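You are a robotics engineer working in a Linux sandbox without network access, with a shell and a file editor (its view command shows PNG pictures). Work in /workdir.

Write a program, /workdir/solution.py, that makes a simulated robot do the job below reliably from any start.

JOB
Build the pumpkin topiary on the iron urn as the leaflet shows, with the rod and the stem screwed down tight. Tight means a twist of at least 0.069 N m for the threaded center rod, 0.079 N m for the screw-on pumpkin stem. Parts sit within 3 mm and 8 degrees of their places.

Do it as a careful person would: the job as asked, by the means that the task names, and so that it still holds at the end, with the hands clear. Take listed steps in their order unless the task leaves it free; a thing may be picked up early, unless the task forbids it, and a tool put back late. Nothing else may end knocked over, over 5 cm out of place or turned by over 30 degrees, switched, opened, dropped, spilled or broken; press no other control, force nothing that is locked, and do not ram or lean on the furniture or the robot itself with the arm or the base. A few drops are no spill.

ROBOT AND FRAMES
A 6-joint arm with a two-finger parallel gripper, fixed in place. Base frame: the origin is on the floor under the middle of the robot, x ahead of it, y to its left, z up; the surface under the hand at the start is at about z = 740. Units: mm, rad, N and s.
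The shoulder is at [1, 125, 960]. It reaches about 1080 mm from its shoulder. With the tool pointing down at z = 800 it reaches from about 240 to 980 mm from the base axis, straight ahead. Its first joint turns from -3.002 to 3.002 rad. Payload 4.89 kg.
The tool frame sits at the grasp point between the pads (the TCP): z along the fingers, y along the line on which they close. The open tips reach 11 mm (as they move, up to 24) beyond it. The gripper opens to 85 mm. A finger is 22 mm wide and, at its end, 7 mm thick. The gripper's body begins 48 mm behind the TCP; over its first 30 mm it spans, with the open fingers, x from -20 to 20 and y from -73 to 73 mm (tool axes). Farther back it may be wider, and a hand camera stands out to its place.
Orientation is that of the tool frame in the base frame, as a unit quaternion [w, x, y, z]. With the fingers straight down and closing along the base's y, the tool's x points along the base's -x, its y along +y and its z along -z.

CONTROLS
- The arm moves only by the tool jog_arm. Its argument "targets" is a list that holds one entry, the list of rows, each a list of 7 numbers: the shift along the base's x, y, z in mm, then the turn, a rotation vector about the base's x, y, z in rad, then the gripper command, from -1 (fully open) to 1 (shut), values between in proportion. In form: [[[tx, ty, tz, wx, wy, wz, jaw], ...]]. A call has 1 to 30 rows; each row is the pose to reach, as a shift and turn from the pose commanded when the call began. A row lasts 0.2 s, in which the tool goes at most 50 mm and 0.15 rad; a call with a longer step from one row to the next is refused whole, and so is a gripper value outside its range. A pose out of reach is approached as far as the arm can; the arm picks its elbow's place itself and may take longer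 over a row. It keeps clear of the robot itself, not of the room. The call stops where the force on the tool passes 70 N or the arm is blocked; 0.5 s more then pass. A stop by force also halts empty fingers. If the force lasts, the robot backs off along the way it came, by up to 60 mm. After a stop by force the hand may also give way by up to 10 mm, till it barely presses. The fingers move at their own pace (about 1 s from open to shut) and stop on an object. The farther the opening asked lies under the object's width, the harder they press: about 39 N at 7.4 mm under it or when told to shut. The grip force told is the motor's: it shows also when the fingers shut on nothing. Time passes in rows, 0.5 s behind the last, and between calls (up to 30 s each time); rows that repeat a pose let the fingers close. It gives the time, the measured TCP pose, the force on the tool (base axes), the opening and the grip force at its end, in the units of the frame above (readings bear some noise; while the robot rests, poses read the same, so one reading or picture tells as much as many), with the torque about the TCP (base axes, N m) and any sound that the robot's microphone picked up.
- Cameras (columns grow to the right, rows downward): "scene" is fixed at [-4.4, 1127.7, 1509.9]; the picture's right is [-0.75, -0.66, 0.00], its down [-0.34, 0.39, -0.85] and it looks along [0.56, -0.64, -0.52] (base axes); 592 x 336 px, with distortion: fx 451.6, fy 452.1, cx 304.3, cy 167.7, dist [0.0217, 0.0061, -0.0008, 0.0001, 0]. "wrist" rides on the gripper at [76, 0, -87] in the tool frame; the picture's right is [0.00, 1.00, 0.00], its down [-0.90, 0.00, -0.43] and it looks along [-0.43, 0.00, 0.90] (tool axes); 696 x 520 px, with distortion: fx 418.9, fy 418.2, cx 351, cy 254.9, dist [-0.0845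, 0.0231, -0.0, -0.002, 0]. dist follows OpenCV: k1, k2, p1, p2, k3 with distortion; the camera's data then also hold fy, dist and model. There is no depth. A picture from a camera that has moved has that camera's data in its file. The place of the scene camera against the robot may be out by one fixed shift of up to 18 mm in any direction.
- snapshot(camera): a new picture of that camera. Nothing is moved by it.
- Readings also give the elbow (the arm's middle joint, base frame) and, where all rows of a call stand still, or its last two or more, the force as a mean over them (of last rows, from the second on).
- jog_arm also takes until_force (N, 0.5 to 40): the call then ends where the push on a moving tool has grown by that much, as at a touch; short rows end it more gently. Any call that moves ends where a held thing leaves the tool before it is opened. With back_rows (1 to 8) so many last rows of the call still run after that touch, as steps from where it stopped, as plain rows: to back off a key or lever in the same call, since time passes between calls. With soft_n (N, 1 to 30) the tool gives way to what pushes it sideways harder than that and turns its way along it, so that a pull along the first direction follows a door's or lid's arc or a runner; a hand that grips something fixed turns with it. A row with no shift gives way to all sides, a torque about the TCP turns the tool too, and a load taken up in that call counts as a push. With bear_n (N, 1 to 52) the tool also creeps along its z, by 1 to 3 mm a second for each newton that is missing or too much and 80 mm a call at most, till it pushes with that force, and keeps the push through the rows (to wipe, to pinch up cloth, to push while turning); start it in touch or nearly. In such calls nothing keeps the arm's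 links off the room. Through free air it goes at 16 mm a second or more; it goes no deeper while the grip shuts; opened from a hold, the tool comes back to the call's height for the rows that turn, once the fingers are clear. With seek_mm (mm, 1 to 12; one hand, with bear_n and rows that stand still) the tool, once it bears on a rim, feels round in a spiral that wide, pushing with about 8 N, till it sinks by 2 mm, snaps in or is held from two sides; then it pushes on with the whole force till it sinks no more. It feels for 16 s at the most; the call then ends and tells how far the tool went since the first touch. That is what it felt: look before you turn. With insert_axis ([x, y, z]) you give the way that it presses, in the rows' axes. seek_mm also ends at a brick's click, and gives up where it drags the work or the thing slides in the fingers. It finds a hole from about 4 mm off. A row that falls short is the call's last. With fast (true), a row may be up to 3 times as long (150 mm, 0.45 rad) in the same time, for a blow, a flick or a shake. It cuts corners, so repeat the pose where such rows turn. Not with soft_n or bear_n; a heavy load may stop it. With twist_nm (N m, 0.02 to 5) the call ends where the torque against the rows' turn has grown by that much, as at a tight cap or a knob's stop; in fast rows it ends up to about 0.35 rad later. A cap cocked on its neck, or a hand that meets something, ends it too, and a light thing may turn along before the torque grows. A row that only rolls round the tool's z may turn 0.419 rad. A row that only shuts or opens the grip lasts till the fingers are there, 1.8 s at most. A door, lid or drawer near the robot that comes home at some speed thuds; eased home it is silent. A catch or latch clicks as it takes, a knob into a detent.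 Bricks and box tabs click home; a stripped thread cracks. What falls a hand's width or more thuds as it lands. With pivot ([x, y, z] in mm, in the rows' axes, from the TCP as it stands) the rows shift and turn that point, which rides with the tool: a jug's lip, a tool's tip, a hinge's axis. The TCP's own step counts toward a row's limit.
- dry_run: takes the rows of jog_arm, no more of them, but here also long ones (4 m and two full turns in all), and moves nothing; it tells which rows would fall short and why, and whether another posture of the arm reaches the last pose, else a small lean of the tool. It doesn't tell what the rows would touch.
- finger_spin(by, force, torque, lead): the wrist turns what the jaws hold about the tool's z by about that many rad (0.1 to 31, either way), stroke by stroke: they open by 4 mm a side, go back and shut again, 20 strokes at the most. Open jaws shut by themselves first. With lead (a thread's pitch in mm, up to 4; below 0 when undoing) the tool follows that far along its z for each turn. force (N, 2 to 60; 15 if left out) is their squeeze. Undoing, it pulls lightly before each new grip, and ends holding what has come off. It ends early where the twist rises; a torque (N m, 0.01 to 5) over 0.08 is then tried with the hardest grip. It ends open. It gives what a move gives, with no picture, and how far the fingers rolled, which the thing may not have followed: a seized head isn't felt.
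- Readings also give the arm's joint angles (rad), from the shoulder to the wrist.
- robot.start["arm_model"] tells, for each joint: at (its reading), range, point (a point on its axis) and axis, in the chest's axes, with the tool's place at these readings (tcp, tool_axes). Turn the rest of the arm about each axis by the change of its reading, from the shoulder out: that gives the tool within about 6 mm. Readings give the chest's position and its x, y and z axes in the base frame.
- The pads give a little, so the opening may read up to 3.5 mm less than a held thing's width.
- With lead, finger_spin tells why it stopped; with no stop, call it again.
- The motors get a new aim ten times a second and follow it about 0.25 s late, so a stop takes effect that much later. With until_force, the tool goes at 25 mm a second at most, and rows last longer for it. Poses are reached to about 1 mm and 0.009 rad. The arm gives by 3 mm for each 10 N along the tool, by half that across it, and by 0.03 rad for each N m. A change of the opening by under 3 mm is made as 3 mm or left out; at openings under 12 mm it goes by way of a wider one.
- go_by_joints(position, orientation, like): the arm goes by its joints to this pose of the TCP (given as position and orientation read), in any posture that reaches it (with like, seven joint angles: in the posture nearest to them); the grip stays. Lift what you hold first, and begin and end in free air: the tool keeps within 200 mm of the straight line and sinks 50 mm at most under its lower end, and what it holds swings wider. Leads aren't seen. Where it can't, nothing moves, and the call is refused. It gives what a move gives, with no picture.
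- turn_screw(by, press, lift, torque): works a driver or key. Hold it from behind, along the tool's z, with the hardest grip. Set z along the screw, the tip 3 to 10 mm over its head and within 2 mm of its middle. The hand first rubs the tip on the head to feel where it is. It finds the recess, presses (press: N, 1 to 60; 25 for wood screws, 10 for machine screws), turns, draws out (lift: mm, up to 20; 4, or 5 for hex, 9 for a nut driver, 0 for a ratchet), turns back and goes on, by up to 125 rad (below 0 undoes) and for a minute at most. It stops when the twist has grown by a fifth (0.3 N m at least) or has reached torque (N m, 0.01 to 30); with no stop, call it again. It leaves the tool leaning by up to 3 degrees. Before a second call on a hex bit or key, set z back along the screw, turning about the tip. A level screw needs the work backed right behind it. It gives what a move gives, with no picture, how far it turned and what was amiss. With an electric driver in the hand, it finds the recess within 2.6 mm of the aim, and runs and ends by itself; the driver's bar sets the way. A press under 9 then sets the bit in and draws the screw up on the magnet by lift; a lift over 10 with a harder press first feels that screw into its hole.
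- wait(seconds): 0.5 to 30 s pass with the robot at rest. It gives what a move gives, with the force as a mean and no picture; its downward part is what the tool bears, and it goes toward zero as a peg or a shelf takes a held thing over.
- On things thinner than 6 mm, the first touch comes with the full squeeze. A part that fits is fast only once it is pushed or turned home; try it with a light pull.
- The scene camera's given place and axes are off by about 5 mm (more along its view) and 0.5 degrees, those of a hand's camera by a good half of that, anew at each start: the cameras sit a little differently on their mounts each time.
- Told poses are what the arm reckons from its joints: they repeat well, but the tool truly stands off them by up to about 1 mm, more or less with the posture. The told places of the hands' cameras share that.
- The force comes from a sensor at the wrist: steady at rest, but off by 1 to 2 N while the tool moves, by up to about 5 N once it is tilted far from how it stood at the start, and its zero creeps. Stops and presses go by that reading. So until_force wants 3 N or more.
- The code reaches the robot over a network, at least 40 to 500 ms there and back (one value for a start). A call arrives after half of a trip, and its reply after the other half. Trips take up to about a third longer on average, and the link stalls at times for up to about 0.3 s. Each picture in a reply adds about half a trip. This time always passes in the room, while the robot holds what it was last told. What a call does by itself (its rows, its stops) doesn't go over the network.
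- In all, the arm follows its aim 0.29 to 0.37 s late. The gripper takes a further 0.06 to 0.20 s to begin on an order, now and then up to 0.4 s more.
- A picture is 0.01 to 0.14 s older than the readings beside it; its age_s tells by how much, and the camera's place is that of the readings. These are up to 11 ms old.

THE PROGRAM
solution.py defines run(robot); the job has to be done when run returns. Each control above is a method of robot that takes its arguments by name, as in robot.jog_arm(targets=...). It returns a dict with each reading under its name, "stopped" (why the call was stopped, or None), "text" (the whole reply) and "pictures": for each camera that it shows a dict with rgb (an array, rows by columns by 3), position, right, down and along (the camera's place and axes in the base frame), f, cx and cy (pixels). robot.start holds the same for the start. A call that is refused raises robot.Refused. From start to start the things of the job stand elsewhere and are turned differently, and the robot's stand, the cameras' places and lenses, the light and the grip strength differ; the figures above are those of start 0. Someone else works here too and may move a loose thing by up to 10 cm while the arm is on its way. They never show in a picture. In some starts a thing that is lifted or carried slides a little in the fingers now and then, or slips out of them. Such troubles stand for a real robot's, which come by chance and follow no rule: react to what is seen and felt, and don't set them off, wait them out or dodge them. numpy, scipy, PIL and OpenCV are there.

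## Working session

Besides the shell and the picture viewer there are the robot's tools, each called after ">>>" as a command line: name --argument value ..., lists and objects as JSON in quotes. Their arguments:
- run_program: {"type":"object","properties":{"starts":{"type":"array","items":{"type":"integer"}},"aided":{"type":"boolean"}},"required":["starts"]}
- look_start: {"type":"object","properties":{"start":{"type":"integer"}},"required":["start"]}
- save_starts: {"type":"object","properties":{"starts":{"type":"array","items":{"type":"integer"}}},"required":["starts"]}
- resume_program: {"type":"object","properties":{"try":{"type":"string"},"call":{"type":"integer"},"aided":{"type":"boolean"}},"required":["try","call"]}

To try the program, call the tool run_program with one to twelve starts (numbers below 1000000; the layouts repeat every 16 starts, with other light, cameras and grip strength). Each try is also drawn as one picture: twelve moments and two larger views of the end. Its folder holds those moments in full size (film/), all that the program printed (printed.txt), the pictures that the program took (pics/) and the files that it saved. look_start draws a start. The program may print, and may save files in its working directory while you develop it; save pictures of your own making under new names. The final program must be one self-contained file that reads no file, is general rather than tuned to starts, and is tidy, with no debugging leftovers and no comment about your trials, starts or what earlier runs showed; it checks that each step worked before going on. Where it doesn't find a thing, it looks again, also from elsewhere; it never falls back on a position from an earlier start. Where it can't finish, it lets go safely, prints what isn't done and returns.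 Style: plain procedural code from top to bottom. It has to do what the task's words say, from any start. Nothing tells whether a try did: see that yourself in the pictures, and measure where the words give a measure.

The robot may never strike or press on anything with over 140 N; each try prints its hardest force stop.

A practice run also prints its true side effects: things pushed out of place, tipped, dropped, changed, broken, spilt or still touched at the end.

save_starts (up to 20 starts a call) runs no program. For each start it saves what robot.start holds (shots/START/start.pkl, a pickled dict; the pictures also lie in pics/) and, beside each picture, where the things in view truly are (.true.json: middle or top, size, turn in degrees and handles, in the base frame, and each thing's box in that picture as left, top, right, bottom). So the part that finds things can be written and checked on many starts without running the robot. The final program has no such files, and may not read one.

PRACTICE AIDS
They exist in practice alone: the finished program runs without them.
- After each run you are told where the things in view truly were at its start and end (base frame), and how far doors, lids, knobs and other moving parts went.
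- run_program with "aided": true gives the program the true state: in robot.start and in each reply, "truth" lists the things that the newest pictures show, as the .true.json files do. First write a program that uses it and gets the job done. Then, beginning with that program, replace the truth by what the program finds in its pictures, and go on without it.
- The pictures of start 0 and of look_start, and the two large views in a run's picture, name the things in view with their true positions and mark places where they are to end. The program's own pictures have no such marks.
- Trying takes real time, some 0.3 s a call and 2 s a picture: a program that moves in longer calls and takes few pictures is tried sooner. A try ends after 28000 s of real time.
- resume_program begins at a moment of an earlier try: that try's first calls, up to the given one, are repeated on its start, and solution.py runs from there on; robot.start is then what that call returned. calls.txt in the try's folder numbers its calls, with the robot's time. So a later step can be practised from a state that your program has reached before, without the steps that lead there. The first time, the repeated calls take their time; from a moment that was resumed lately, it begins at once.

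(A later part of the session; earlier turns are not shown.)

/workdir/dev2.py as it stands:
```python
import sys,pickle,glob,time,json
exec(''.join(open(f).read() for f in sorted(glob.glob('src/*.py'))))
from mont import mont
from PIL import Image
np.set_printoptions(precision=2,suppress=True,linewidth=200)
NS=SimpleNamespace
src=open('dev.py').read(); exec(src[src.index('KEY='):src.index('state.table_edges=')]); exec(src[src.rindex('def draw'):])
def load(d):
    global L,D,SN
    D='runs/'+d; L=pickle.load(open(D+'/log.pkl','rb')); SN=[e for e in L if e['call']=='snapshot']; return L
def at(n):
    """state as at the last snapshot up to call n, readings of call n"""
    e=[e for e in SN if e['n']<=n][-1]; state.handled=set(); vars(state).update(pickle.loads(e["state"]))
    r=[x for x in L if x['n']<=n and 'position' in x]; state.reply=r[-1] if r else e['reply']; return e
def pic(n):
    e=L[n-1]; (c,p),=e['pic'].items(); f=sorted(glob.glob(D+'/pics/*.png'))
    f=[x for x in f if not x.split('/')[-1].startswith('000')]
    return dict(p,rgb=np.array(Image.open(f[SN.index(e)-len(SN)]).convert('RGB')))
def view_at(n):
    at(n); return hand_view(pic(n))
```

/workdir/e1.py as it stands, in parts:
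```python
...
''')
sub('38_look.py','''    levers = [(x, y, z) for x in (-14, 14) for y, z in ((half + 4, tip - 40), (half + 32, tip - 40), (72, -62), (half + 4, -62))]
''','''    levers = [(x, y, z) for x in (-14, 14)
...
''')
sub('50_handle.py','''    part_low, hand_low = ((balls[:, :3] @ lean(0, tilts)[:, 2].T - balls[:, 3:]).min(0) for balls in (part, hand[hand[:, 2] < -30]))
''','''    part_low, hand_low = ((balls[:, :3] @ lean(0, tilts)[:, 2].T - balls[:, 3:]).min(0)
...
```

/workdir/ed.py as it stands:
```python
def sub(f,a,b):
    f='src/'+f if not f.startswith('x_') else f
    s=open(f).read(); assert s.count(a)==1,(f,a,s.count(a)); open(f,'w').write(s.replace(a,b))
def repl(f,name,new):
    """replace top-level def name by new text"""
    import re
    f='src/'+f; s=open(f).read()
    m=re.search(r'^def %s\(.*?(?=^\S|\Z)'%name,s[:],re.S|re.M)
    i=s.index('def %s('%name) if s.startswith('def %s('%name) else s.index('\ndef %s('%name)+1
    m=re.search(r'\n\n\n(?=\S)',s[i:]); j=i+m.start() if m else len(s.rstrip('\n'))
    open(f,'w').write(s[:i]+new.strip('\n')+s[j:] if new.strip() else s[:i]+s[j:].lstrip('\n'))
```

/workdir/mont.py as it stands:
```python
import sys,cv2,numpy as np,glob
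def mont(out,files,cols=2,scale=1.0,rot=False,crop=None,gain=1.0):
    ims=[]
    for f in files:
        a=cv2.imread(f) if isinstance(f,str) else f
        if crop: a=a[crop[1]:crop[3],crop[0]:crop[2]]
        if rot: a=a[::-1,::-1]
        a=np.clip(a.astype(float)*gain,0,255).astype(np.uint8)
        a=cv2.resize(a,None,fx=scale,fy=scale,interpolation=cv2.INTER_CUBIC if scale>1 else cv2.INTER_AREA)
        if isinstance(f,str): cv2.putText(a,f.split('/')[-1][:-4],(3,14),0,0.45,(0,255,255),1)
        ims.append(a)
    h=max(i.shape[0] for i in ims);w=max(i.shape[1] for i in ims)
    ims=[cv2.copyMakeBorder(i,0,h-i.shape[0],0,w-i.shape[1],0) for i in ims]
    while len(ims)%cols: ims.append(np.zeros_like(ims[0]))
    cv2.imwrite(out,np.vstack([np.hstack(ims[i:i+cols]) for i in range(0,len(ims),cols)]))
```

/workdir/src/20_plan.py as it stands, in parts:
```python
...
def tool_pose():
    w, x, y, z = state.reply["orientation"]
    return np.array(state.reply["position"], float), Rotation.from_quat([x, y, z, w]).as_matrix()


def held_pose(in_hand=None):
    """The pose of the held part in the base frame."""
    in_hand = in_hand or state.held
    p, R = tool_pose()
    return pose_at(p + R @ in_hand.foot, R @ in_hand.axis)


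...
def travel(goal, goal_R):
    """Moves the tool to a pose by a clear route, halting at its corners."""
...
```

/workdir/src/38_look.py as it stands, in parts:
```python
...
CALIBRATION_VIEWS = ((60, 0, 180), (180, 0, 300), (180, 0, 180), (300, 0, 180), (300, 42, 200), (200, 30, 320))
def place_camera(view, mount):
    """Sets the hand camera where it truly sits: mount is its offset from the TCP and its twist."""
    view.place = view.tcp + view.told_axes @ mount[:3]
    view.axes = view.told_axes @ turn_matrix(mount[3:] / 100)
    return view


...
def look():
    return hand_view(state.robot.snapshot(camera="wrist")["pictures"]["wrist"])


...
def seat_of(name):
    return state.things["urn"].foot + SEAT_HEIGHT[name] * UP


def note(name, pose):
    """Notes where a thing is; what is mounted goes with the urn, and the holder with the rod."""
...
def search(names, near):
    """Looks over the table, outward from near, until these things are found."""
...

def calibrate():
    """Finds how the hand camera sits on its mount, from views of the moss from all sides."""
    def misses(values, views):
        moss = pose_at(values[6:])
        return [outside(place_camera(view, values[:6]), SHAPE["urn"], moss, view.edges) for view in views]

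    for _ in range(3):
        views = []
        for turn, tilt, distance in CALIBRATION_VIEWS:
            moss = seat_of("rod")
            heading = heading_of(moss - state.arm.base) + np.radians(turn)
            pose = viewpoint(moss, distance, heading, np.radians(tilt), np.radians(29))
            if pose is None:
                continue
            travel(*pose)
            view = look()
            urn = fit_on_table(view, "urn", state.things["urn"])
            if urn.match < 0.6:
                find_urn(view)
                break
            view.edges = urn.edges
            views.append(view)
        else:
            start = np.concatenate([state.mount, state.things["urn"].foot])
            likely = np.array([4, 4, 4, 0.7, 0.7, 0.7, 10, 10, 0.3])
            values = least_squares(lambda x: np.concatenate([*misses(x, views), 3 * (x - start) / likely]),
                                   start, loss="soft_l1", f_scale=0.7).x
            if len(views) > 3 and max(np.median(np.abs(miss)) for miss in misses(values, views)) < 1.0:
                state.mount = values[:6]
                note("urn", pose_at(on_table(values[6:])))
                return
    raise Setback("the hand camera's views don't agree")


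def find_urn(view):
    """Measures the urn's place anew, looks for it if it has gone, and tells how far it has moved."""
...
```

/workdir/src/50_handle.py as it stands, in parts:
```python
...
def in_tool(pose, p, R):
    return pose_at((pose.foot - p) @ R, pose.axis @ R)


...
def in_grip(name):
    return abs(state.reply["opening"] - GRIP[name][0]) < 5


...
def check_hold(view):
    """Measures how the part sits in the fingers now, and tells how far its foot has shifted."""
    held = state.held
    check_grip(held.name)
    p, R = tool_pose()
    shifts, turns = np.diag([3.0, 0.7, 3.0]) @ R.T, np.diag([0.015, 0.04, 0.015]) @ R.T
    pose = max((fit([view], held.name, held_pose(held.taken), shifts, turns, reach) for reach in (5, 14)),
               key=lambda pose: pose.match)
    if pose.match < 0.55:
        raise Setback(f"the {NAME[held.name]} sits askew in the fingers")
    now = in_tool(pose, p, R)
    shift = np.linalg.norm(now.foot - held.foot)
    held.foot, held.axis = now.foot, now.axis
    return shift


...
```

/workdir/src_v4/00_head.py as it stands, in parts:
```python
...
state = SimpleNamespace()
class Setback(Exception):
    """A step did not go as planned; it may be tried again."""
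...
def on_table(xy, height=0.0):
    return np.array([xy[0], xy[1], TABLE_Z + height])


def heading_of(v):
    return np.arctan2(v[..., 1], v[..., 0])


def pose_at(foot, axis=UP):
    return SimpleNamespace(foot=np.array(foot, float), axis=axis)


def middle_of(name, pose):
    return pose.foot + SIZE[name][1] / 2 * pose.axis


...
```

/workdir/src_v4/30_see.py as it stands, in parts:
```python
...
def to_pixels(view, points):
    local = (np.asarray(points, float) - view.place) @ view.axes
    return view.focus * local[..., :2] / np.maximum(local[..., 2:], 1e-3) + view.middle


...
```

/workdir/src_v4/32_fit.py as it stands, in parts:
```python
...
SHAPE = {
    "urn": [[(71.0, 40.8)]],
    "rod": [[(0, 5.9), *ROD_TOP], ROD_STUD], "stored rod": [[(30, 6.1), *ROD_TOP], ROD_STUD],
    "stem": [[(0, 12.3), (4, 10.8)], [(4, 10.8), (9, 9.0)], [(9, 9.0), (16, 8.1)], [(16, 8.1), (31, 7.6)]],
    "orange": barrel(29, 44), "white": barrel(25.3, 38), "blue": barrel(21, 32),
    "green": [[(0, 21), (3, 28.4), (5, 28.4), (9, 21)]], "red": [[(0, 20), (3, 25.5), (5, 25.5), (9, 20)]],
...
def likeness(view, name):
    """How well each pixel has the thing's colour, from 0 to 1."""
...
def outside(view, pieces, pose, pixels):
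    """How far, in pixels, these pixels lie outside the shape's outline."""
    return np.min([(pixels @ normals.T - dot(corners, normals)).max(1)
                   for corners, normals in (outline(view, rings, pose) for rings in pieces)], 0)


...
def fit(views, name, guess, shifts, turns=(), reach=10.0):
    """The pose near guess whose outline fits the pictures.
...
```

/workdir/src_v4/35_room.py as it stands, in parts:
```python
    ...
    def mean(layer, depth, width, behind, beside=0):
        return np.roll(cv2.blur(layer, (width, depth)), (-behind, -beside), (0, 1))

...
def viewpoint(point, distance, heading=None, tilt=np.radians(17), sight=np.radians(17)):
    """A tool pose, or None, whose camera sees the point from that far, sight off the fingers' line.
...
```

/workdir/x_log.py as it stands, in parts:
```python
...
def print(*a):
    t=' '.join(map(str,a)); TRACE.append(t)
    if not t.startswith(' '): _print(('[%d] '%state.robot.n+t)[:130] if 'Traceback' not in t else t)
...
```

```bash
cd /workdir && cat > e2.py <<'E'
from ed import *
repl('38_look.py','calibrate','''
def calibrate():
    """Finds how the hand camera sits on its mount, from views of the moss from all sides."""
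    def misses(values, views):  # the values are the mount, the urn's foot, and the blur that widens the moss
        moss = pose_at(values[6:9])
        return [outside(place_camera(view, values[:6]), SHAPE["urn"], moss, view.edges) - values[9] for view in views]

    for _ in range(3):
        views = []
        for turn, tilt, distance in CALIBRATION_VIEWS:
            moss = seat_of("rod")
            heading = heading_of(moss - state.arm.base) + np.radians(turn)
            pose = viewpoint(moss, distance, heading, np.radians(tilt), np.radians(29))
            if pose is None:
                continue
            travel(*pose)
            view = look()
            urn = fit([view], "urn", state.things["urn"], 15 * np.eye(3))
            if urn.match < 0.6:
                find_urn(view)
                break
            view.edges = urn.edges
            views.append(view)
        else:
            start = np.concatenate([state.mount, state.things["urn"].foot, [0.6]])
            likely = np.array([4, 4, 4, 0.7, 0.7, 0.7, 10, 10, 0.3, 1])
            values = least_squares(lambda x: np.concatenate([*misses(x, views), 3 * (x - start) / likely]),
                                   start, loss="soft_l1", f_scale=0.7).x
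            if len(views) > 3 and max(np.median(np.abs(miss)) for miss in misses(values, views)) < 1.0:
                state.mount = values[:6]
                note("urn", pose_at(on_table(values[6:8])))
                return
    raise Setback("the hand camera's views don't agree")
''')
E
PYTHONPATH=. python3 e2.py && ./mk.sh && grep -E "DROP|setback|LOST|pull_clear|put_down" runs/039_start82/trace.txt | cut -c1-130 | tail -32; grep check_hold runs/038_start84/trace.txt | cut -c1-150
```

```text
setback: the hand camera's views don't agree
setback: the hand camera's views don't agree
setback: the hand camera's views don't agree
setback: the hand camera's views don't agree
  DROP orange 4 [880.4, -185.5, 905.4] ([954.0, 4.0, 762.0], 0, 'from urn 403')
 setback: stopped on the way (dropped)
  DROP orange 7 [913.0, -83.7, 914.4] None
 setback: stopped on the way (dropped)
  DROP green 2 [496.6, -519.2, 873.6] ([496.0, -522.0, 744.0], 0, 'from urn 299')
 setback: stopped on the way (dropped)
  DROP green 3 [542.5, -476.6, 860.3] ([513.0, -520.0, 744.0], 0, 'from urn 285')
 setback: stopped on the way (dropped)
  DROP white 2 [704.6, -588.1, 846.7] ([743.0, -644.0, 759.0], 180, 'from urn 321')
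 setback: stopped on the way (dropped)
  DROP white 8 [721.7, -526.4, 944.7] ([697.0, -621.0, 759.0], 0, 'from urn 298')
 setback: stopped on the way (dropped)
  DROP red 10 [586.8, -371.5, 1008.0] ([586.0, -357.0, 744.0], 0, 'from urn 137')
 setback: stopped on the way (dropped)
  DROP red 3 [584.7, -308.6, 882.9] ([582.0, -276.0, 744.0], 0, 'from urn 146')
 setback: stopped on the way (dropped)
  DROP blue 6 [624.7, -266.9, 933.1] ([513.0, -249.0, 756.0], 0, 'from urn 220')
 setback: stopped on the way (dropped)
  DROP blue 10 [581.0, -348.0, 1006.5] ([522.0, -397.0, 756.0], 0, 'from urn 211')
 setback: stopped on the way (dropped)
  [623] t1015 pull_clear stem
  [639] t1050 put_down h-165 t-0
  [639] t1050 pull_clear stem
  DROP stem 2 [573.5, -532.5, 875.1] ([604.0, -508.0, 750.0], 98, 'from urn 217')
 setback: stopped on the way (dropped)
  [710] t1186 put_down h-165 t-50
  DROP stem 8 [597.8, -394.7, 1006.9] ([478.0, -402.0, 750.0], 98, 'from urn 254')
 setback: stopped on the way (dropped)
  [34] t66 check_hold ((0.7), ([-0.4 ,  0.26,  0.45]), ([ 0.,  0., -1.]), 'err [ 0.87  1.07 -0.45] tilt 0')
  [36] t68 check_hold ((0.9), ([ 0.25,  0.3 , -0.12]), ([ 0., -0., -1.]), 'err [0.48 1.03 0.12] tilt 0')
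  [135] t321 check_hold ((0.3), ([-0.1 ,  0.28, -0.15]), ([ 0.84, -0.  , -0.55]), 'err [-0.61  0.42  0.15] tilt 26')
  [137] t324 check_hold ((0.2), ([ 0.13,  0.2 , -0.14]), ([ 0.83, -0.  , -0.55]), 'err [-0.41  0.44  0.64] tilt 1')
  [155] t364 check_hold ((1.0), ([-0.87,  0.16,  0.45]), ([ 0.66, -0.  , -0.75]), 'err [-0.41  1.02 -0.87] tilt 11')
  [157] t367 check_hold ((0.1), ([-0.84,  0.2 ,  0.48]), ([ 0.66, -0.  , -0.75]), 'err [ 0.06  0.51 -1.01] tilt 0')
  [174] t404 check_hold ((1.8), ([-1.16,  0.04, -1.41]), ([ 0.66,  0.  , -0.75]), 'err [0.33 1.17 0.53] tilt 11')
  [176] t406 check_hold ((3.4), ([-4.39,  0.03, -0.22]), ([ 0.63,  0.  , -0.78]), 'err [-0.3   0.83  0.81] tilt 3')
  [178] t409 check_hold ((0.0), ([-4.35,  0.04, -0.23]), ([ 0.63,  0.  , -0.78]), 'err [-0.33  0.42  0.78] tilt 1')
  [194] t441 check_hold ((0.1), ([-0.12,  0.03, -0.02]), ([ 0.66, -0.  , -0.75]), 'err [0.38 0.43 0.1 ] tilt 11')
  [196] t443 check_hold ((0.5), ([-0.32,  0.19,  0.41]), ([ 0.66, -0.  , -0.75]), 'err [0.15 0.22 0.29] tilt 1')
  [212] t474 check_hold ((1.6), ([-0.64,  0.28,  1.42]), ([ 0.62,  0.  , -0.78]), 'err [-0.01  0.73  0.32] tilt 8')
  [214] t476 check_hold ((0.3), ([-0.67,  0.29,  1.69]), ([ 0.62,  0.  , -0.79]), 'err [ 0.19  0.91 -0.21] tilt 0')
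  [231] t511 check_hold ((1.7), ([ 0.42,  0.37, -1.64]), ([-0.78, -0.  , -0.62]), 'err [ 1.24 -0.17  1.93] tilt 33')
  [233] t514 check_hold ((8.7), ([ 4.26,  0.23, -9.46]), ([-0.78, -0.01, -0.63]), 'err [ 7.23 -6.65  2.98] tilt 1')
  [235] t517 check_hold ((3.2), ([ 2.94,  0.35, -6.6 ]), ([-0.78, -0.01, -0.63]), 'err [ 5.57 -5.23  2.1 ] tilt 1')
  [237] t518 check_hold ((2.3), ([ 1.84,  0.34, -4.57]), ([-0.77, -0.01, -0.63]), 'err [ 3.36 -3.57  1.82] tilt 1')
  [239] t520 check_hold ((3.2), ([ 0.45,  0.4 , -1.64]), ([-0.78, -0.01, -0.62]), 'err [ 1.58 -0.62  1.1 ] tilt 0')
```

```bash
cd /workdir && cat > t_hold.py <<'E'
exec(open('dev2.py').read())
load(sys.argv[1]); ims=[];lk=[]
for n in map(int,sys.argv[2:]):
    v=view_at(n); h=state.held; p,R=tool_pose()
    shifts, turns = np.diag([3.0, 0.7, 3.0]) @ R.T, np.diag([0.015, 0.04, 0.015]) @ R.T
    g=held_pose(h.taken); F=[fit([v],h.name,g,shifts,turns,r) for r in (5,14)]
    print(n,[(round(f.match,2),round(f.seen,2),(in_tool(f,p,R).foot-h.taken.foot).round(1)) for f in F])
    c=to_pixels(v,middle_of(h.name,g)); S=380; k=S/220
    M=np.array([[k,0,S/2-k*c[0]],[0,k,S/2-k*c[1]]])
    im=cv2.warpAffine(np.clip(v.rgb*1.2,0,255).astype(np.uint8),M,(S,S))
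    l=cv2.warpAffine((likeness(v,h.name)*255*(1-0.6*v.hidden)+40*v.hidden).astype(np.uint8),M,(S,S)); l=np.dstack([l]*3).copy()
    for f,col in zip(F,((255,0,0),(0,120,255))):
        for q in f.edges@M[:,:2].T+M[:,2]: cv2.circle(l,tuple(q.round().astype(int).tolist()),1,col,-1)
    ims.append(im); lk.append(l)
Image.fromarray(np.vstack([np.hstack(ims),np.hstack(lk)])).save('hold_edges.png')
E
python3 t_hold.py 038_start84 231 233 235 239; python3 - <<'E'
import glob,re,numpy as np
for f in sorted(glob.glob('/workdir/runs/03[0-9]_*/trace.txt')):
    for l in open(f):
        m=re.search(r"\[(\d+)\] t\d+ check_hold.*\(\[([^\]]*)\]\), 'err \[([^\]]*)\]",l)
        if m:
            e=np.array(m[3].split(),float)
            if np.linalg.norm(e[:2])>2.8 or abs(e[2])>4: print(f.split('/')[3],m[1],m[2],e)
E
```

```text
231 [(np.float64(0.95), np.float64(0.53), array([ 0.4,  0.4, -1.6])), (np.float64(0.81), np.float64(0.66), array([ 0.5,  0.4, -1.8]))]
233 [(np.float64(0.83), np.float64(0.49), array([ 4.3,  0.2, -9.5])), (np.float64(0.78), np.float64(0.49), array([  5. ,   0.2, -10.2]))]
235 [(np.float64(0.98), np.float64(0.49), array([ 2.9,  0.4, -6.6])), (np.float64(0.98), np.float64(0.49), array([ 2.9,  0.4, -6.5]))]
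239 [(np.float64(0.97), np.float64(0.51), array([ 0.5,  0.4, -1.6])), (np.float64(0.75), np.float64(0.48), array([  6.2,   0.9, -14.2]))]
030_start34 61 -0.66, -0.  , -0.75 [-0.   -3.7  -3.15]
030_start34 63 -0.65, -0.  , -0.76 [-0.9  -3.78 -1.47]
033_start55 53 -0.05,  0.  , -1.   [ -1.18  -0.54 -21.52]
038_start83 268 -0.72, -0.  , -0.69 [ 3.04 -2.19  1.8 ]
038_start83 270 -0.71, -0.  , -0.7  [ 3.75 -3.45  2.41]
038_start84 233 -0.78, -0.01, -0.63 [ 7.23 -6.65  2.98]
038_start84 235 -0.78, -0.01, -0.63 [ 5.57 -5.23  2.1 ]
038_start84 237 -0.77, -0.01, -0.63 [ 3.36 -3.57  1.82]
```

View /workdir/hold_edges.png

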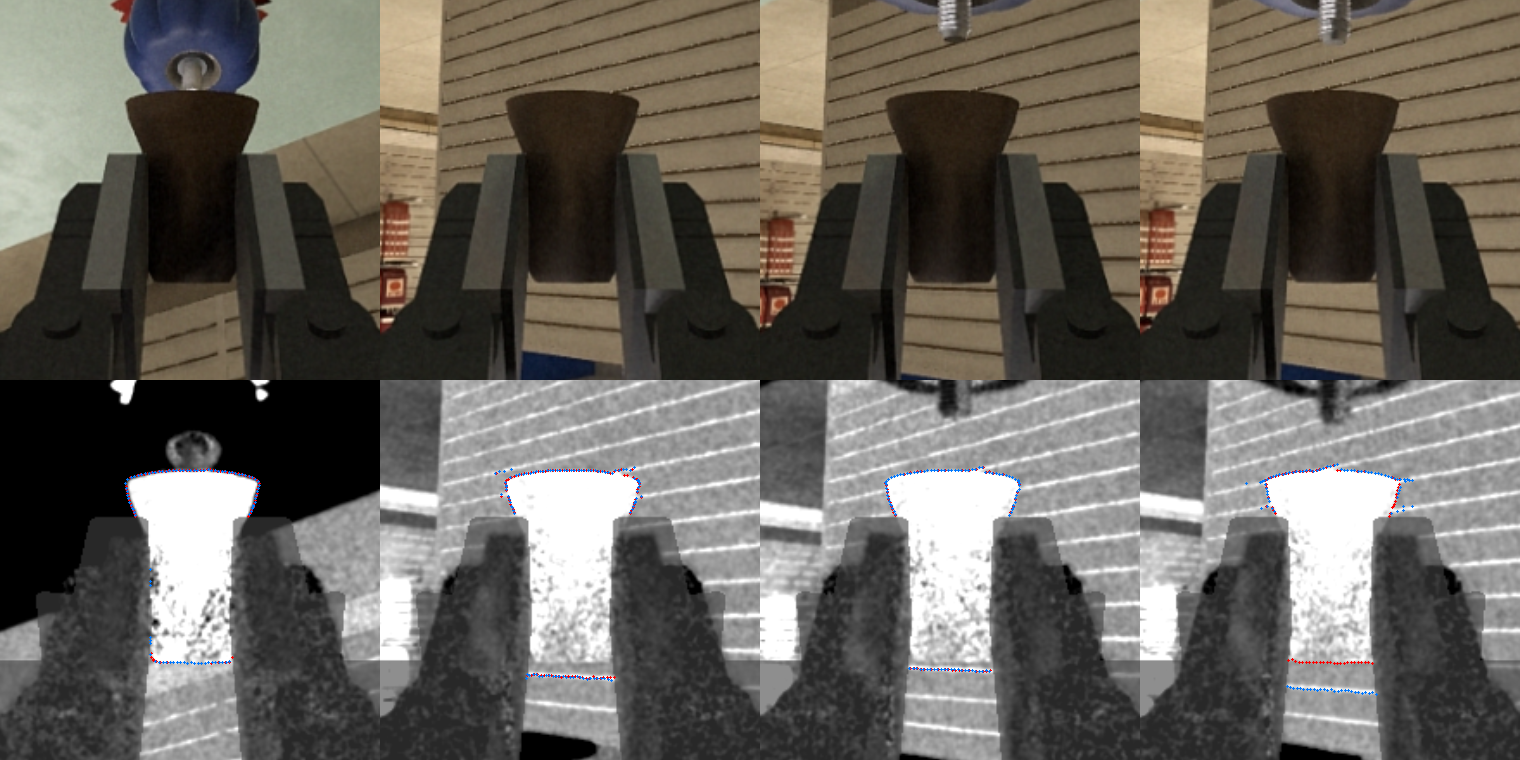

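```bash
cd /workdir && cat > t_hold2.py <<'E'
exec(open('dev2.py').read())
from multiprocessing import Pool
K={'rod':'threaded','orange':'orange','green':'green','white':'white','red':'red leaf','blue':'blue','stem':'stem'}
def job(d):
    load(d[5:]); out=[]
    for e in SN:
        if e['stack'][-2]!='carry_over': continue
        try: v=view_at(e['n'])
        except Exception: continue
        h=state.held; t=[t for t in e.get('truth') or [] if K[h.name] in t['name']]
        if not t or not in_grip(h.name): continue
        p,R=tool_pose(); shifts, turns = np.diag([3.0, 0.7, 3.0]) @ R.T, np.diag([0.015, 0.04, 0.015]) @ R.T
        g=held_pose(h.taken)
        F=[fit([v],h.name,g,shifts*s,turns,r) for s,r in ((1,5),(1,14),(0.3,2),(0.15,2))]
        out.append((d[5:],e['n'],h.name,middle_of(h.name,g)-t[0]['centre'],[(f.match,f.merit,middle_of(h.name,f)-t[0]['centre']) for f in F]))
    return out
with Pool(2) as P: pickle.dump(sum(P.map(job,sorted(glob.glob('runs/03[034589]_*'))),[]),open('holds.pkl','wb'))
E
time python3 t_hold2.py && cat > t_hold3.py <<'E'
import pickle,numpy as np
np.set_printoptions(precision=1,suppress=True)
H=pickle.load(open('holds.pkl','rb'))
def pick(F,k,bonus):
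    c=[(F[0][0],F[0][2]),(F[1][0],F[1][2])]+([(F[k][0]+bonus,F[k][2])] if k else [])
    return max(c,key=lambda x:x[0])[1]
for n in ('rod','orange','green','white','red','blue','stem'):
    S=[h for h in H if h[2]==n]; o='%-6s %3d'%(n,len(S))
    e=np.array([np.linalg.norm(h[3][:2]) for h in S]); o+=' taken %.1f/%.1f'%(np.median(e),e.max())
    for k,b in ((0,0),(2,0.05),(2,0.12),(3,0.05),(3,0.12)):
        e=np.array([np.linalg.norm(pick(h[4],k,b)[:2]) for h in S]); o+=' | %.2f %.1f %.1f'%(np.sqrt((e**2).mean()),np.percentile(e,95),e.max())
    print(o)
for h in H:
    if np.linalg.norm(h[3])>4.5 or max(np.linalg.norm(pick(h[4],k,.12)[:2]) for k in (0,2,3))>2.6: print(h[:3],h[3],' '.join('%.2f%s'%(m,e) for m,_,e in h[4]))
E
python3 t_hold3.py
```

```text
rod     39 taken 0.7/1.5 | 1.30 1.9 3.9 | 0.99 1.8 1.8 | 0.90 1.4 1.8 | 1.03 1.8 1.8 | 0.89 1.4 1.5
orange  29 taken 0.5/1.9 | 0.93 1.6 2.0 | 0.77 1.4 1.6 | 0.77 1.4 1.6 | 0.72 1.3 1.4 | 0.72 1.3 1.4
green   27 taken 0.6/1.6 | 0.72 1.2 1.5 | 0.67 1.1 1.4 | 0.68 1.1 1.4 | 0.67 1.1 1.4 | 0.65 1.1 1.4
white   26 taken 0.7/4.5 | 0.89 1.4 1.7 | 0.84 1.3 1.4 | 0.84 1.3 1.4 | 0.85 1.4 1.6 | 0.91 1.6 2.2
red     26 taken 0.7/1.5 | 0.84 1.2 1.4 | 0.81 1.3 1.3 | 0.81 1.3 1.3 | 0.77 1.2 1.2 | 0.77 1.2 1.2
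blue    24 taken 0.8/15.5 | 0.97 1.5 1.9 | 0.92 1.5 1.6 | 0.92 1.5 1.6 | 0.93 1.5 1.6 | 0.93 1.5 1.6
stem    24 taken 0.6/1.7 | 3.14 7.3 9.8 | 0.76 1.3 1.7 | 0.76 1.3 1.7 | 1.20 1.6 4.9 | 1.20 1.6 4.9
('030_start33', 323, 'blue') [ -1.1 -15.4  -3.2] 0.07[ -1.3 -14.9  -1.9] 0.69[ 0.3 -1.3  1.8] 0.06[ -1.  -14.7  -2.7] 0.06[ -1.  -14.9  -2.9]
('030_start34', 63, 'rod') [-0.5 -0.4 -2. ] 0.91[-0.9 -3.8 -1.5] 0.53[-1.7 -2.7 -0.4] 0.90[-0.5 -1.1 -2. ] 0.91[-0.4 -0.6 -2.1]
('035_start69', 177, 'green') [0.9 0.6 5.9] 1.00[0.7 0.5 0.5] 1.00[0.7 0.5 0.5] 0.88[0.8 0.7 4.3] 0.77[0.9 0.6 5.4]
('035_start69', 242, 'white') [0.7 3.2 4.1] 0.97[0.  1.4 0.6] 0.96[0.  1.4 0.6] 0.94[-0.1  1.4  2.6] 0.90[0.2 2.2 3.6]
('035_start70', 259, 'white') [-0.4  0.9  7.2] 0.96[ 0.   0.4 -0.2] 0.94[ 0.   0.3 -0.2] 0.89[0.  0.5 4.5] 0.72[-0.8  1.3  6.7]
('038_start83', 268, 'stem') [-0.1  0.5  0.6] 0.96[ 3.  -2.2  1.8] 0.90[ 2.8 -1.9  1.7] 0.94[ 0.8 -0.2  1.2] 0.99[-0.1  0.6  0.5]
('038_start83', 270, 'stem') [-0.2 -0.1  0.7] 0.99[ 3.7 -3.5  2.4] 0.94[ 3.4 -3.   2.2] 0.98[0.1 0.1 0.6] 0.99[-0.1 -0.   0.6]
('038_start84', 176, 'white') [-4.4  1.1  3.5] 0.91[-0.3  0.8  0.8] 0.84[-0.3  0.9  0.6] 0.40[-5.2  1.   3.3] 0.40[-5.   1.1  3.4]
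('038_start84', 178, 'white') [-4.5  0.7  3.3] 0.91[-0.3  0.4  0.8] 0.84[-0.4  0.5  0.5] 0.32[-4.6  0.7  2.9] 0.32[-4.6  0.7  3.2]
('038_start84', 233, 'stem') [0.1 0.7 0.5] 0.83[ 7.2 -6.6  3. ] 0.78[ 7.7 -7.1  2.9] 0.97[0.4 0.1 1. ] 0.98[0.1 0.5 0.9]
('038_start84', 235, 'stem') [0.7 0.  0.2] 0.98[ 5.6 -5.2  2.1] 0.98[ 5.5 -5.2  2.1] 0.98[ 1.  -0.5  0.8] 0.98[ 0.7 -0.1  0.7]
('038_start84', 237, 'stem') [0.  0.1 0.4] 0.98[ 3.4 -3.6  1.8] 0.98[ 3.4 -3.7  1.8] 0.97[ 0.9 -1.   1.2] 0.82[ 0.  -0.1  0.8]
real	0m19.607s
user	0m36.536s
sys	0m0.562s
```

```bash
cd /workdir && cat > e3.py <<'E'
from ed import *
sub('50_handle.py','''    pose = max((fit([view], held.name, held_pose(held.taken), shifts, turns, reach) for reach in (5, 14)),
               key=lambda pose: pose.match)
''','''    firm, *slid = (fit([view], held.name, held_pose(held.taken), scale * shifts, turns, reach)
                   for scale, reach in ((0.3, 2), (1, 5), (1, 14)))
    pose = max(firm, *slid, key=lambda pose: pose.match + 0.05 * (pose is firm))  # a wide search can meet other edges
''')
E
PYTHONPATH=. python3 e3.py && ./mk.sh && awk 'length>120' src/*.py; cat x_drop2.py >> solution.py && echo "COUNTS=dict.fromkeys(PARTS,1)" >> solution.py
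```

```text
(no output)
```

>>> run_program --starts '[29,30,31,90,91,93,94,95]' --aided true

```text
start 29: the program ran to its end; ended at 135 s after 76 calls; force stops 0; side effects: none; picture: runs/040_start29/film.png
truly, at the start (base frame, mm): cast iron urn middle [680.0, 434.0, 780.0], turned 90.0 degrees; large orange stacking pumpkin middle [653.0, 560.0, 762.0], turned -147.0 degrees; green leaf collar middle [576.0, 311.0, 744.0], turned -55.0 degrees; medium white stacking pumpkin middle [774.0, 367.0, 759.0], turned -109.0 degrees; red leaf collar middle [839.0, 597.0, 744.0], turned -9.0 degrees; small blue stacking pumpkin middle [779.0, 481.0, 756.0], turned 149.0 degrees; threaded center rod middle [752.0, 234.0, 815.0], turned -121.0 degrees; screw-on pumpkin stem middle [697.0, 108.0, 750.0], turned 85.0 degrees
truly, at the end (base frame, mm): cast iron urn middle [680.0, 434.0, 780.0], turned 90.0 degrees; large orange stacking pumpkin middle [653.0, 560.0, 762.0], turned -147.0 degrees; green leaf collar middle [576.0, 311.0, 744.0], turned -55.0 degrees; medium white stacking pumpkin middle [774.0, 367.0, 759.0], turned -109.0 degrees; red leaf collar middle [839.0, 597.0, 744.0], turned -9.0 degrees; small blue stacking pumpkin middle [779.0, 481.0, 756.0], turned 149.0 degrees; threaded center rod middle [736.0, 404.0, 746.0], turned -176.0 degrees; screw-on pumpkin stem middle [697.0, 108.0, 750.0], turned 85.0 degrees; topiary leaflet middle [997.0, 455.0, 873.0], turned -92.0 degrees; rod holder middle [752.0, 234.0, 757.0], turned -121.0 degrees
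[60] setback: the center rod is out of reach
[66] setback: the center rod is out of reach
[73] setback: the center rod is out of reach
[76] LOST rod

start 30: the program ran to its end; ended at 538 s after 313 calls; force stops 0; side effects: topiary large broken; picture: runs/040_start30/film.png
truly, at the start (base frame, mm): cast iron urn middle [660.0, 498.0, 780.0], turned 26.0 degrees; large orange stacking pumpkin middle [634.0, 627.0, 762.0], turned -145.0 degrees; green leaf collar middle [583.0, 271.0, 744.0], turned 88.0 degrees; medium white stacking pumpkin middle [663.0, 381.0, 759.0], turned 46.0 degrees; red leaf collar middle [787.0, 576.0, 744.0], turned 80.0 degrees; small blue stacking pumpkin middle [681.0, 306.0, 756.0], turned -172.0 degrees; threaded center rod middle [786.0, 274.0, 815.0], turned -123.0 degrees; screw-on pumpkin stem middle [579.0, 360.0, 750.0], turned -124.0 degrees; rod holder middle [786.0, 274.0, 757.0], turned -123.0 degrees
truly, at the end (base frame, mm): cast iron urn middle [606.0, 525.0, 780.0], turned 26.0 degrees; green leaf collar middle [583.0, 271.0, 744.0], turned 88.0 degrees; medium white stacking pumpkin middle [663.0, 381.0, 759.0], turned 46.0 degrees; red leaf collar middle [787.0, 576.0, 744.0], turned 80.0 degrees; small blue stacking pumpkin middle [681.0, 306.0, 756.0], turned -172.0 degrees; threaded center rod middle [606.0, 525.0, 888.0], turned 126.0 degrees; screw-on pumpkin stem middle [579.0, 360.0, 750.0], turned -124.0 degrees
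[200] setback: not found: orange pumpkin
[255] setback: not found: orange pumpkin
[310] setback: not found: orange pumpkin
[313] LOST orange

start 31: the program ran to its end; ended at 672 s after 375 calls; force stops 0; side effects: topiary stem is still touched; picture: runs/040_start31/film.png
truly, at the start (base frame, mm): cast iron urn middle [760.0, 383.0, 780.0], turned 101.0 degrees; large orange stacking pumpkin middle [670.0, 661.0, 762.0], turned 110.0 degrees; green leaf collar middle [786.0, 131.0, 744.0], turned 143.0 degrees; medium white stacking pumpkin middle [650.0, 288.0, 759.0], turned -19.0 degrees; red leaf collar middle [548.0, 459.0, 744.0], turned 128.0 degrees; small blue stacking pumpkin middle [735.0, 524.0, 756.0], turned 100.0 degrees; threaded center rod middle [761.0, 250.0, 815.0], turned -121.0 degrees; screw-on pumpkin stem middle [653.0, 214.0, 750.0], turned -93.0 degrees; rod holder middle [761.0, 250.0, 757.0], turned -121.0 degrees
truly, at the end (base frame, mm): cast iron urn middle [760.0, 382.0, 780.0], turned 102.0 degrees; large orange stacking pumpkin middle [760.0, 383.0, 834.0], turned 77.0 degrees; green leaf collar middle [761.0, 382.0, 860.0], turned 139.0 degrees; medium white stacking pumpkin middle [761.0, 382.0, 884.0], turned -150.0 degrees; small blue stacking pumpkin middle [760.0, 382.0, 928.0], turned 33.0 degrees; threaded center rod middle [760.0, 382.0, 888.0], turned -161.0 degrees; screw-on pumpkin stem middle [667.0, 495.0, 816.0], turned 75.0 degrees; rod holder middle [761.0, 250.0, 757.0], turned -121.0 degrees; topiary leaflet middle [981.0, 386.0, 873.0], turned -88.0 degrees
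[375] END True

start 90: the program ran to its end; ended at 703 s after 378 calls; force stops 0; side effects: topiary stem is still touched; picture: runs/040_start90/film.png
truly, at the start (base frame, mm): cast iron urn middle [717.0, 517.0, 780.0], turned -103.0 degrees; large orange stacking pumpkin middle [744.0, 649.0, 762.0], turned 81.0 degrees; green leaf collar middle [524.0, 296.0, 744.0], turned -51.0 degrees; medium white stacking pumpkin middle [713.0, 71.0, 759.0], turned -20.0 degrees; red leaf collar middle [582.0, 409.0, 744.0], turned 109.0 degrees; small blue stacking pumpkin middle [818.0, 359.0, 756.0], turned 42.0 degrees; threaded center rod middle [701.0, 247.0, 815.0], turned -122.0 degrees; screw-on pumpkin stem middle [495.0, 197.0, 750.0], turned 108.0 degrees
truly, at the end (base frame, mm): cast iron urn middle [717.0, 517.0, 780.0], turned -103.0 degrees; large orange stacking pumpkin middle [717.0, 516.0, 834.0], turned 57.0 degrees; green leaf collar middle [717.0, 517.0, 860.0], turned 87.0 degrees; medium white stacking pumpkin middle [717.0, 516.0, 884.0], turned 2.0 degrees; red leaf collar middle [718.0, 516.0, 907.0], turned 37.0 degrees; small blue stacking pumpkin middle [717.0, 516.0, 928.0], turned 3.0 degrees; threaded center rod middle [717.0, 517.0, 888.0], turned -85.0 degrees; screw-on pumpkin stem middle [585.0, 125.0, 810.0], turned -160.0 degrees; rod holder middle [700.0, 248.0, 757.0], turned -122.0 degrees
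[378] END True

start 91: the program ran to its end; ended at 495 s after 231 calls; force stops 0; side effects: topiary rod is still touched; picture: runs/040_start91/film.png
truly, at the start (base frame, mm): cast iron urn middle [728.0, 362.0, 780.0], turned -124.0 degrees; large orange stacking pumpkin middle [627.0, 582.0, 762.0], turned -127.0 degrees; green leaf collar middle [701.0, -80.0, 744.0], turned -138.0 degrees; medium white stacking pumpkin middle [688.0, 209.0, 759.0], turned 29.0 degrees; red leaf collar middle [676.0, 490.0, 744.0], turned 6.0 degrees; small blue stacking pumpkin middle [845.0, 432.0, 756.0], turned -120.0 degrees; threaded center rod middle [803.0, 156.0, 815.0], turned -123.0 degrees; screw-on pumpkin stem middle [868.0, 264.0, 750.0], turned 146.0 degrees
truly, at the end (base frame, mm): cast iron urn middle [728.0, 362.0, 780.0], turned -124.0 degrees; large orange stacking pumpkin middle [627.0, 582.0, 762.0], turned -127.0 degrees; green leaf collar middle [701.0, -80.0, 744.0], turned -138.0 degrees; medium white stacking pumpkin middle [688.0, 209.0, 759.0], turned 29.0 degrees; red leaf collar middle [676.0, 490.0, 744.0], turned 6.0 degrees; small blue stacking pumpkin middle [845.0, 433.0, 756.0], turned -120.0 degrees; threaded center rod middle [727.0, 367.0, 933.0], turned -45.0 degrees; screw-on pumpkin stem middle [842.0, 193.0, 750.0], turned 42.0 degrees; rod holder middle [802.0, 156.0, 757.0], turned -123.0 degrees; topiary leaflet middle [1066.0, 394.0, 873.0], turned -95.0 degrees
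[149] setback: the center rod did not take the thread
[189] setback: the center rod did not take the thread
[229] setback: the center rod did not take the thread
[231] LOST rod

start 93: the program ran to its end; ended at 734 s after 338 calls; force stops 0; side effects: topiary stem is still touched; picture: runs/040_start93/film.png
truly, at the start (base frame, mm): cast iron urn middle [680.0, 434.0, 780.0], turned 90.0 degrees; large orange stacking pumpkin middle [653.0, 560.0, 762.0], turned -147.0 degrees; green leaf collar middle [576.0, 311.0, 744.0], turned -55.0 degrees; medium white stacking pumpkin middle [774.0, 367.0, 759.0], turned -109.0 degrees; red leaf collar middle [839.0, 597.0, 744.0], turned -9.0 degrees; small blue stacking pumpkin middle [779.0, 481.0, 756.0], turned 149.0 degrees; threaded center rod middle [752.0, 234.0, 815.0], turned -121.0 degrees; screw-on pumpkin stem middle [697.0, 108.0, 750.0], turned 85.0 degrees; rod holder middle [752.0, 234.0, 757.0], turned -121.0 degrees
truly, at the end (base frame, mm): cast iron urn middle [680.0, 434.0, 780.0], turned 90.0 degrees; large orange stacking pumpkin middle [680.0, 434.0, 834.0], turned 110.0 degrees; green leaf collar middle [679.0, 434.0, 860.0], turned 4.0 degrees; medium white stacking pumpkin middle [680.0, 433.0, 884.0], turned -140.0 degrees; red leaf collar middle [680.0, 433.0, 907.0], turned 38.0 degrees; small blue stacking pumpkin middle [679.0, 433.0, 928.0], turned -2.0 degrees; threaded center rod middle [680.0, 434.0, 888.0], turned -140.0 degrees; screw-on pumpkin stem middle [641.0, 140.0, 811.0], turned 85.0 degrees; rod holder middle [752.0, 234.0, 757.0], turned -121.0 degrees
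[338] END True

start 94: the program ran to its end; ended at 601 s after 345 calls; force stops 0; side effects: topiary stem is still touched; picture: runs/040_start94/film.png
truly, at the start (base frame, mm): cast iron urn middle [660.0, 498.0, 780.0], turned 26.0 degrees; large orange stacking pumpkin middle [634.0, 627.0, 762.0], turned -145.0 degrees; green leaf collar middle [583.0, 271.0, 744.0], turned 88.0 degrees; medium white stacking pumpkin middle [663.0, 381.0, 759.0], turned 46.0 degrees; red leaf collar middle [787.0, 576.0, 744.0], turned 80.0 degrees; small blue stacking pumpkin middle [681.0, 306.0, 756.0], turned -172.0 degrees; threaded center rod middle [786.0, 274.0, 815.0], turned -123.0 degrees; screw-on pumpkin stem middle [579.0, 360.0, 750.0], turned -124.0 degrees
truly, at the end (base frame, mm): cast iron urn middle [665.0, 495.0, 780.0], turned 26.0 degrees; large orange stacking pumpkin middle [665.0, 494.0, 834.0], turned -135.0 degrees; green leaf collar middle [665.0, 494.0, 860.0], turned 158.0 degrees; medium white stacking pumpkin middle [665.0, 494.0, 884.0], turned -29.0 degrees; red leaf collar middle [665.0, 495.0, 907.0], turned 102.0 degrees; small blue stacking pumpkin middle [665.0, 494.0, 928.0], turned 76.0 degrees; threaded center rod middle [665.0, 495.0, 888.0], turned -145.0 degrees; screw-on pumpkin stem middle [459.0, 403.0, 815.0], turned -13.0 degrees; rod holder middle [789.0, 271.0, 757.0], turned -119.0 degrees
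[163] setback: the green collar is not between the pads
[345] END True

start 95: the program ran to its end; ended at 736 s after 355 calls; force stops 0; side effects: topiary stem is still touched; picture: runs/040_start95/film.png
truly, at the start (base frame, mm): cast iron urn middle [760.0, 383.0, 780.0], turned 101.0 degrees; large orange stacking pumpkin middle [670.0, 661.0, 762.0], turned 110.0 degrees; green leaf collar middle [786.0, 131.0, 744.0], turned 143.0 degrees; medium white stacking pumpkin middle [650.0, 288.0, 759.0], turned -19.0 degrees; red leaf collar middle [548.0, 459.0, 744.0], turned 128.0 degrees; small blue stacking pumpkin middle [735.0, 524.0, 756.0], turned 100.0 degrees; threaded center rod middle [761.0, 250.0, 815.0], turned -121.0 degrees; screw-on pumpkin stem middle [653.0, 214.0, 750.0], turned -93.0 degrees; rod holder middle [761.0, 250.0, 757.0], turned -121.0 degrees
truly, at the end (base frame, mm): cast iron urn middle [760.0, 383.0, 780.0], turned 101.0 degrees; large orange stacking pumpkin middle [759.0, 383.0, 834.0], turned 70.0 degrees; green leaf collar middle [760.0, 382.0, 860.0], turned 114.0 degrees; medium white stacking pumpkin middle [759.0, 383.0, 884.0], turned 30.0 degrees; red leaf collar middle [759.0, 383.0, 907.0], turned 132.0 degrees; small blue stacking pumpkin middle [760.0, 383.0, 928.0], turned 65.0 degrees; threaded center rod middle [760.0, 383.0, 888.0], turned -160.0 degrees; screw-on pumpkin stem middle [656.0, 132.0, 811.0], turned 161.0 degrees; rod holder middle [761.0, 250.0, 757.0], turned -121.0 degrees; topiary leaflet middle [981.0, 386.0, 873.0], turned -88.0 degrees
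[187] setback: the white pumpkin is not between the pads
[355] END True
```

```bash
cd /workdir && cut -c1-190 runs/040_start29/trace.txt | sed -n '7,30p'; echo; cut -c1-190 runs/040_start91/trace.txt | grep -v "stopped in row" | sed -n '7,50p';  grep "stopped in row" runs/040_start91/trace.txt | sed -n '3,22p' | cut -c1-120
```

```text
  [35] carry_over raised Setback('stopped on the way (dropped)')
 setback: stopped on the way (dropped)
     foot over seat [ 48.42 -70.    42.71]
  [48] t86 sight_fallen_rod (3, (([735.88, 402.49, 746.  ]), ([-0.06,  1.  ,  0.  ]), (0.0), 'err [-0.12 -1.51  0.  ] tilt 90'))
  [57] t105 sight_fallen_rod (3, (([736.39, 400.7 , 746.  ]), ([-0.06,  1.  , -0.  ]), (0.0), 'err [ 0.39 -3.3   0.  ] tilt 90'))
  [60] t110 sight_again ('rod', (([735.23, 401.96, 746.  ]), ([-0.06,  1.  ,  0.  ]), (0.9583333333333334), 'err [-0.77 -2.04  0.  ] tilt 90'))
  [60] pull_clear raised Setback('the center rod is out of reach')
  [60] mount raised Setback('the center rod is out of reach')
setback: the center rod is out of reach
  [66] t118 sight_again ('rod', (([735.41, 402.41, 746.  ]), ([-0.06,  1.  ,  0.  ]), (0.8340248962655602), 'err [-0.59 -1.59  0.  ] tilt 90'))
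  [66] pull_clear raised Setback('the center rod is out of reach')
  [66] mount raised Setback('the center rod is out of reach')
setback: the center rod is out of reach
  [73] t130 sight_again ('rod', (([735.63, 403.23, 746.  ]), ([-0.06,  1.  ,  0.  ]), (0.9090909090909091), 'err [-0.37 -0.77  0.  ] tilt 90'))
  [73] pull_clear raised Setback('the center rod is out of reach')
  [73] mount raised Setback('the center rod is out of reach')
setback: the center rod is out of reach
LOST rod

  [42] carry_over raised Setback('stopped on the way (dropped)')
 setback: stopped on the way (dropped)
     foot over seat [15.92 26.64 83.71]
  [55] t100 sight_fallen_rod (3, (([882.79, 382.98, 746.  ]), ([-0.9 ,  0.43,  0.  ]), (0.0), 'err [-12.21   3.98   0.  ] tilt 90'))
  [64] t120 sight_fallen_rod (3, (([893.96, 378.66, 746.  ]), ([ 0.9 , -0.43, -0.  ]), (0.0), 'err [-1.04 -0.34  0.  ] tilt 90'))
  [67] t125 sight_again ('rod', (([894.3 , 378.34, 746.  ]), ([ 0.9 , -0.43,  0.  ]), (0.9053497942386831), 'err [-0.7  -0.66  0.  ] tilt 90'))
     foot over seat [-157.51   54.26  -66.  ]
  [81] t162 put_down h60 t-10
  [81] t162 pull_clear rod
  [90] t176 sight_fallen_rod (3, (([533.27, 354.39, 746.  ]), ([-0.5 , -0.86, -0.  ]), (0.0), 'err [-0.73 -1.61  0.  ] tilt 90'))
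  [100] t197 sight_fallen_rod (3, (([533.74, 354.6 , 746.  ]), ([-0.51, -0.86,  0.  ]), (0.0), 'err [-0.26 -1.4   0.  ] tilt 90'))
  [105] t210 sight_again ('rod', (([533.87, 355.36, 746.  ]), ([-0.51, -0.86,  0.  ]), (0.884375), 'err [-0.13 -0.64  0.  ] tilt 90'))
  [109] t218 take ('rod', True, 'h60 t41', 11.7, (([70.06,  0.  , 88.9 ]), ([-0.76, -0.  , -0.65])))
  [113] t227 find_urn ((0.7), ([727.98, 362.29, 740.  ]), 'err [-0.02  0.29  0.  ] tilt 0')
  [113] t227 check_hold ((0.7), ([ 0.64, -0.13, -0.31]), ([-0.76,  0.  , -0.64]), 'err [-0.85 -0.2   0.59] tilt 29')
  [115] t231 check_hold ((0.6), ([0.59, 0.19, 0.15]), ([-0.76, -0.  , -0.65]), 'err [-0.33 -1.83 -0.34] tilt 3')
  [116] t233 carry_over ('rod', 'h-105 t-49')
  [149] mount raised Setback('the center rod did not take the thread')
setback: the center rod did not take the thread
  [153] t313 find_urn ((0.6), ([727.79, 362.04, 740.  ]), 'err [-0.21  0.04  0.  ] tilt 0')
  [153] t313 check_hold ((2.3), ([ 1.16,  1.57, -1.58]), ([-0.77, -0.02, -0.64]), 'err [-1.26 -3.35  2.51] tilt 26')
  [155] t316 check_hold ((1.1), ([ 0.68,  1.78, -0.62]), ([-0.76, -0.02, -0.65]), 'err [-0.14 -4.16  0.51] tilt 7')
  [156] t318 carry_over ('rod', 'h-85 t-49')
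  [189] mount raised Setback('the center rod did not take the thread')
setback: the center rod did not take the thread
  [193] t406 find_urn ((0.7), ([727.63, 361.74, 740.  ]), 'err [-0.37 -0.26  0.  ] tilt 0')
  [193] t406 check_hold ((1.6), ([ 1.63,  2.32, -1.74]), ([-0.77, -0.02, -0.63]), 'err [-0.76 -4.61  2.4 ] tilt 24')
  [195] t408 check_hold ((0.4), ([ 1.35,  2.33, -1.41]), ([-0.77, -0.02, -0.64]), 'err [ 0.88 -5.98 -0.44] tilt 9')
  [196] t411 carry_over ('rod', 'h-80 t-50')
  [229] mount raised Setback('the center rod did not take the thread')
setback: the center rod did not take the thread
LOST rod
      [119] t239 stopped in row 6: TOUCH [722.8, 341.3, 931.5] F [2.5, 0.4, -0.7] T 0.16
      [122] t245 stopped in row 9: TOUCH [721.8, 341.0, 931.4] F [2.0, -0.1, -0.7] T 0.17
      [123] t247 stopped in row 6: TOUCH [722.0, 340.9, 931.7] F [1.7, 0.5, -0.4] T 0.11
      [126] t253 stopped in row 8: TOUCH [721.3, 338.8, 931.6] F [2.2, -0.1, -1.1] T 0.18
      [127] t255 stopped in row 6: TOUCH [721.2, 338.5, 931.5] F [2.4, -0.3, -1.1] T 0.17
      [131] t265 stopped in row 6: TOUCH [722.8, 343.5, 923.4] F [2.0, -0.1, -0.3] T 0.17
      [134] t272 stopped in row 9: TOUCH [724.9, 338.8, 931.7] F [2.3, -0.2, -0.8] T 0.21
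      [135] t273 stopped in row 6: TOUCH [724.7, 338.6, 931.7] F [2.7, -0.5, -0.7] T 0.22
      [139] t283 stopped in row 5: TOUCH [720.1, 343.1, 923.4] F [2.6, -0.5, -1.3] T 0.22
      [143] t293 stopped in row 6: TOUCH [724.7, 342.1, 923.6] F [2.5, 0.3, -1.0] T 0.23
      [147] t303 stopped in row 6: TOUCH [719.8, 340.5, 923.5] F [1.8, 0.6, -0.5] T 0.13
      [158] t324 stopped in row 14: TOUCH [729.9, 340.7, 923.5] F [3.1, 0.1, 0.3] T 0.26
      [159] t325 stopped in row 6: TOUCH [730.0, 340.4, 923.5] F [2.9, 0.4, 0.1] T 0.21
      [163] t335 stopped in row 5: TOUCH [730.0, 340.4, 923.2] F [1.9, -0.2, -0.3] T 0.14
      [167] t345 stopped in row 6: TOUCH [730.5, 337.4, 923.1] F [3.0, -0.4, 0.3] T 0.23
      [171] t355 stopped in row 6: TOUCH [728.8, 342.9, 923.0] F [2.3, -0.6, 0.1] T 0.17
      [174] t364 stopped in row 14: TOUCH [732.0, 340.0, 922.9] F [2.7, 0.8, 0.2] T 0.23
      [175] t365 stopped in row 6: TOUCH [732.1, 339.7, 922.9] F [2.7, 0.1, 0.5] T 0.22
      [179] t375 stopped in row 5: TOUCH [727.3, 341.4, 923.0] F [2.5, 0.2, -0.1] T 0.21
      [183] t385 stopped in row 6: TOUCH [731.3, 341.6, 922.8] F [1.9, 0.0, 0.2] T 0.13
```

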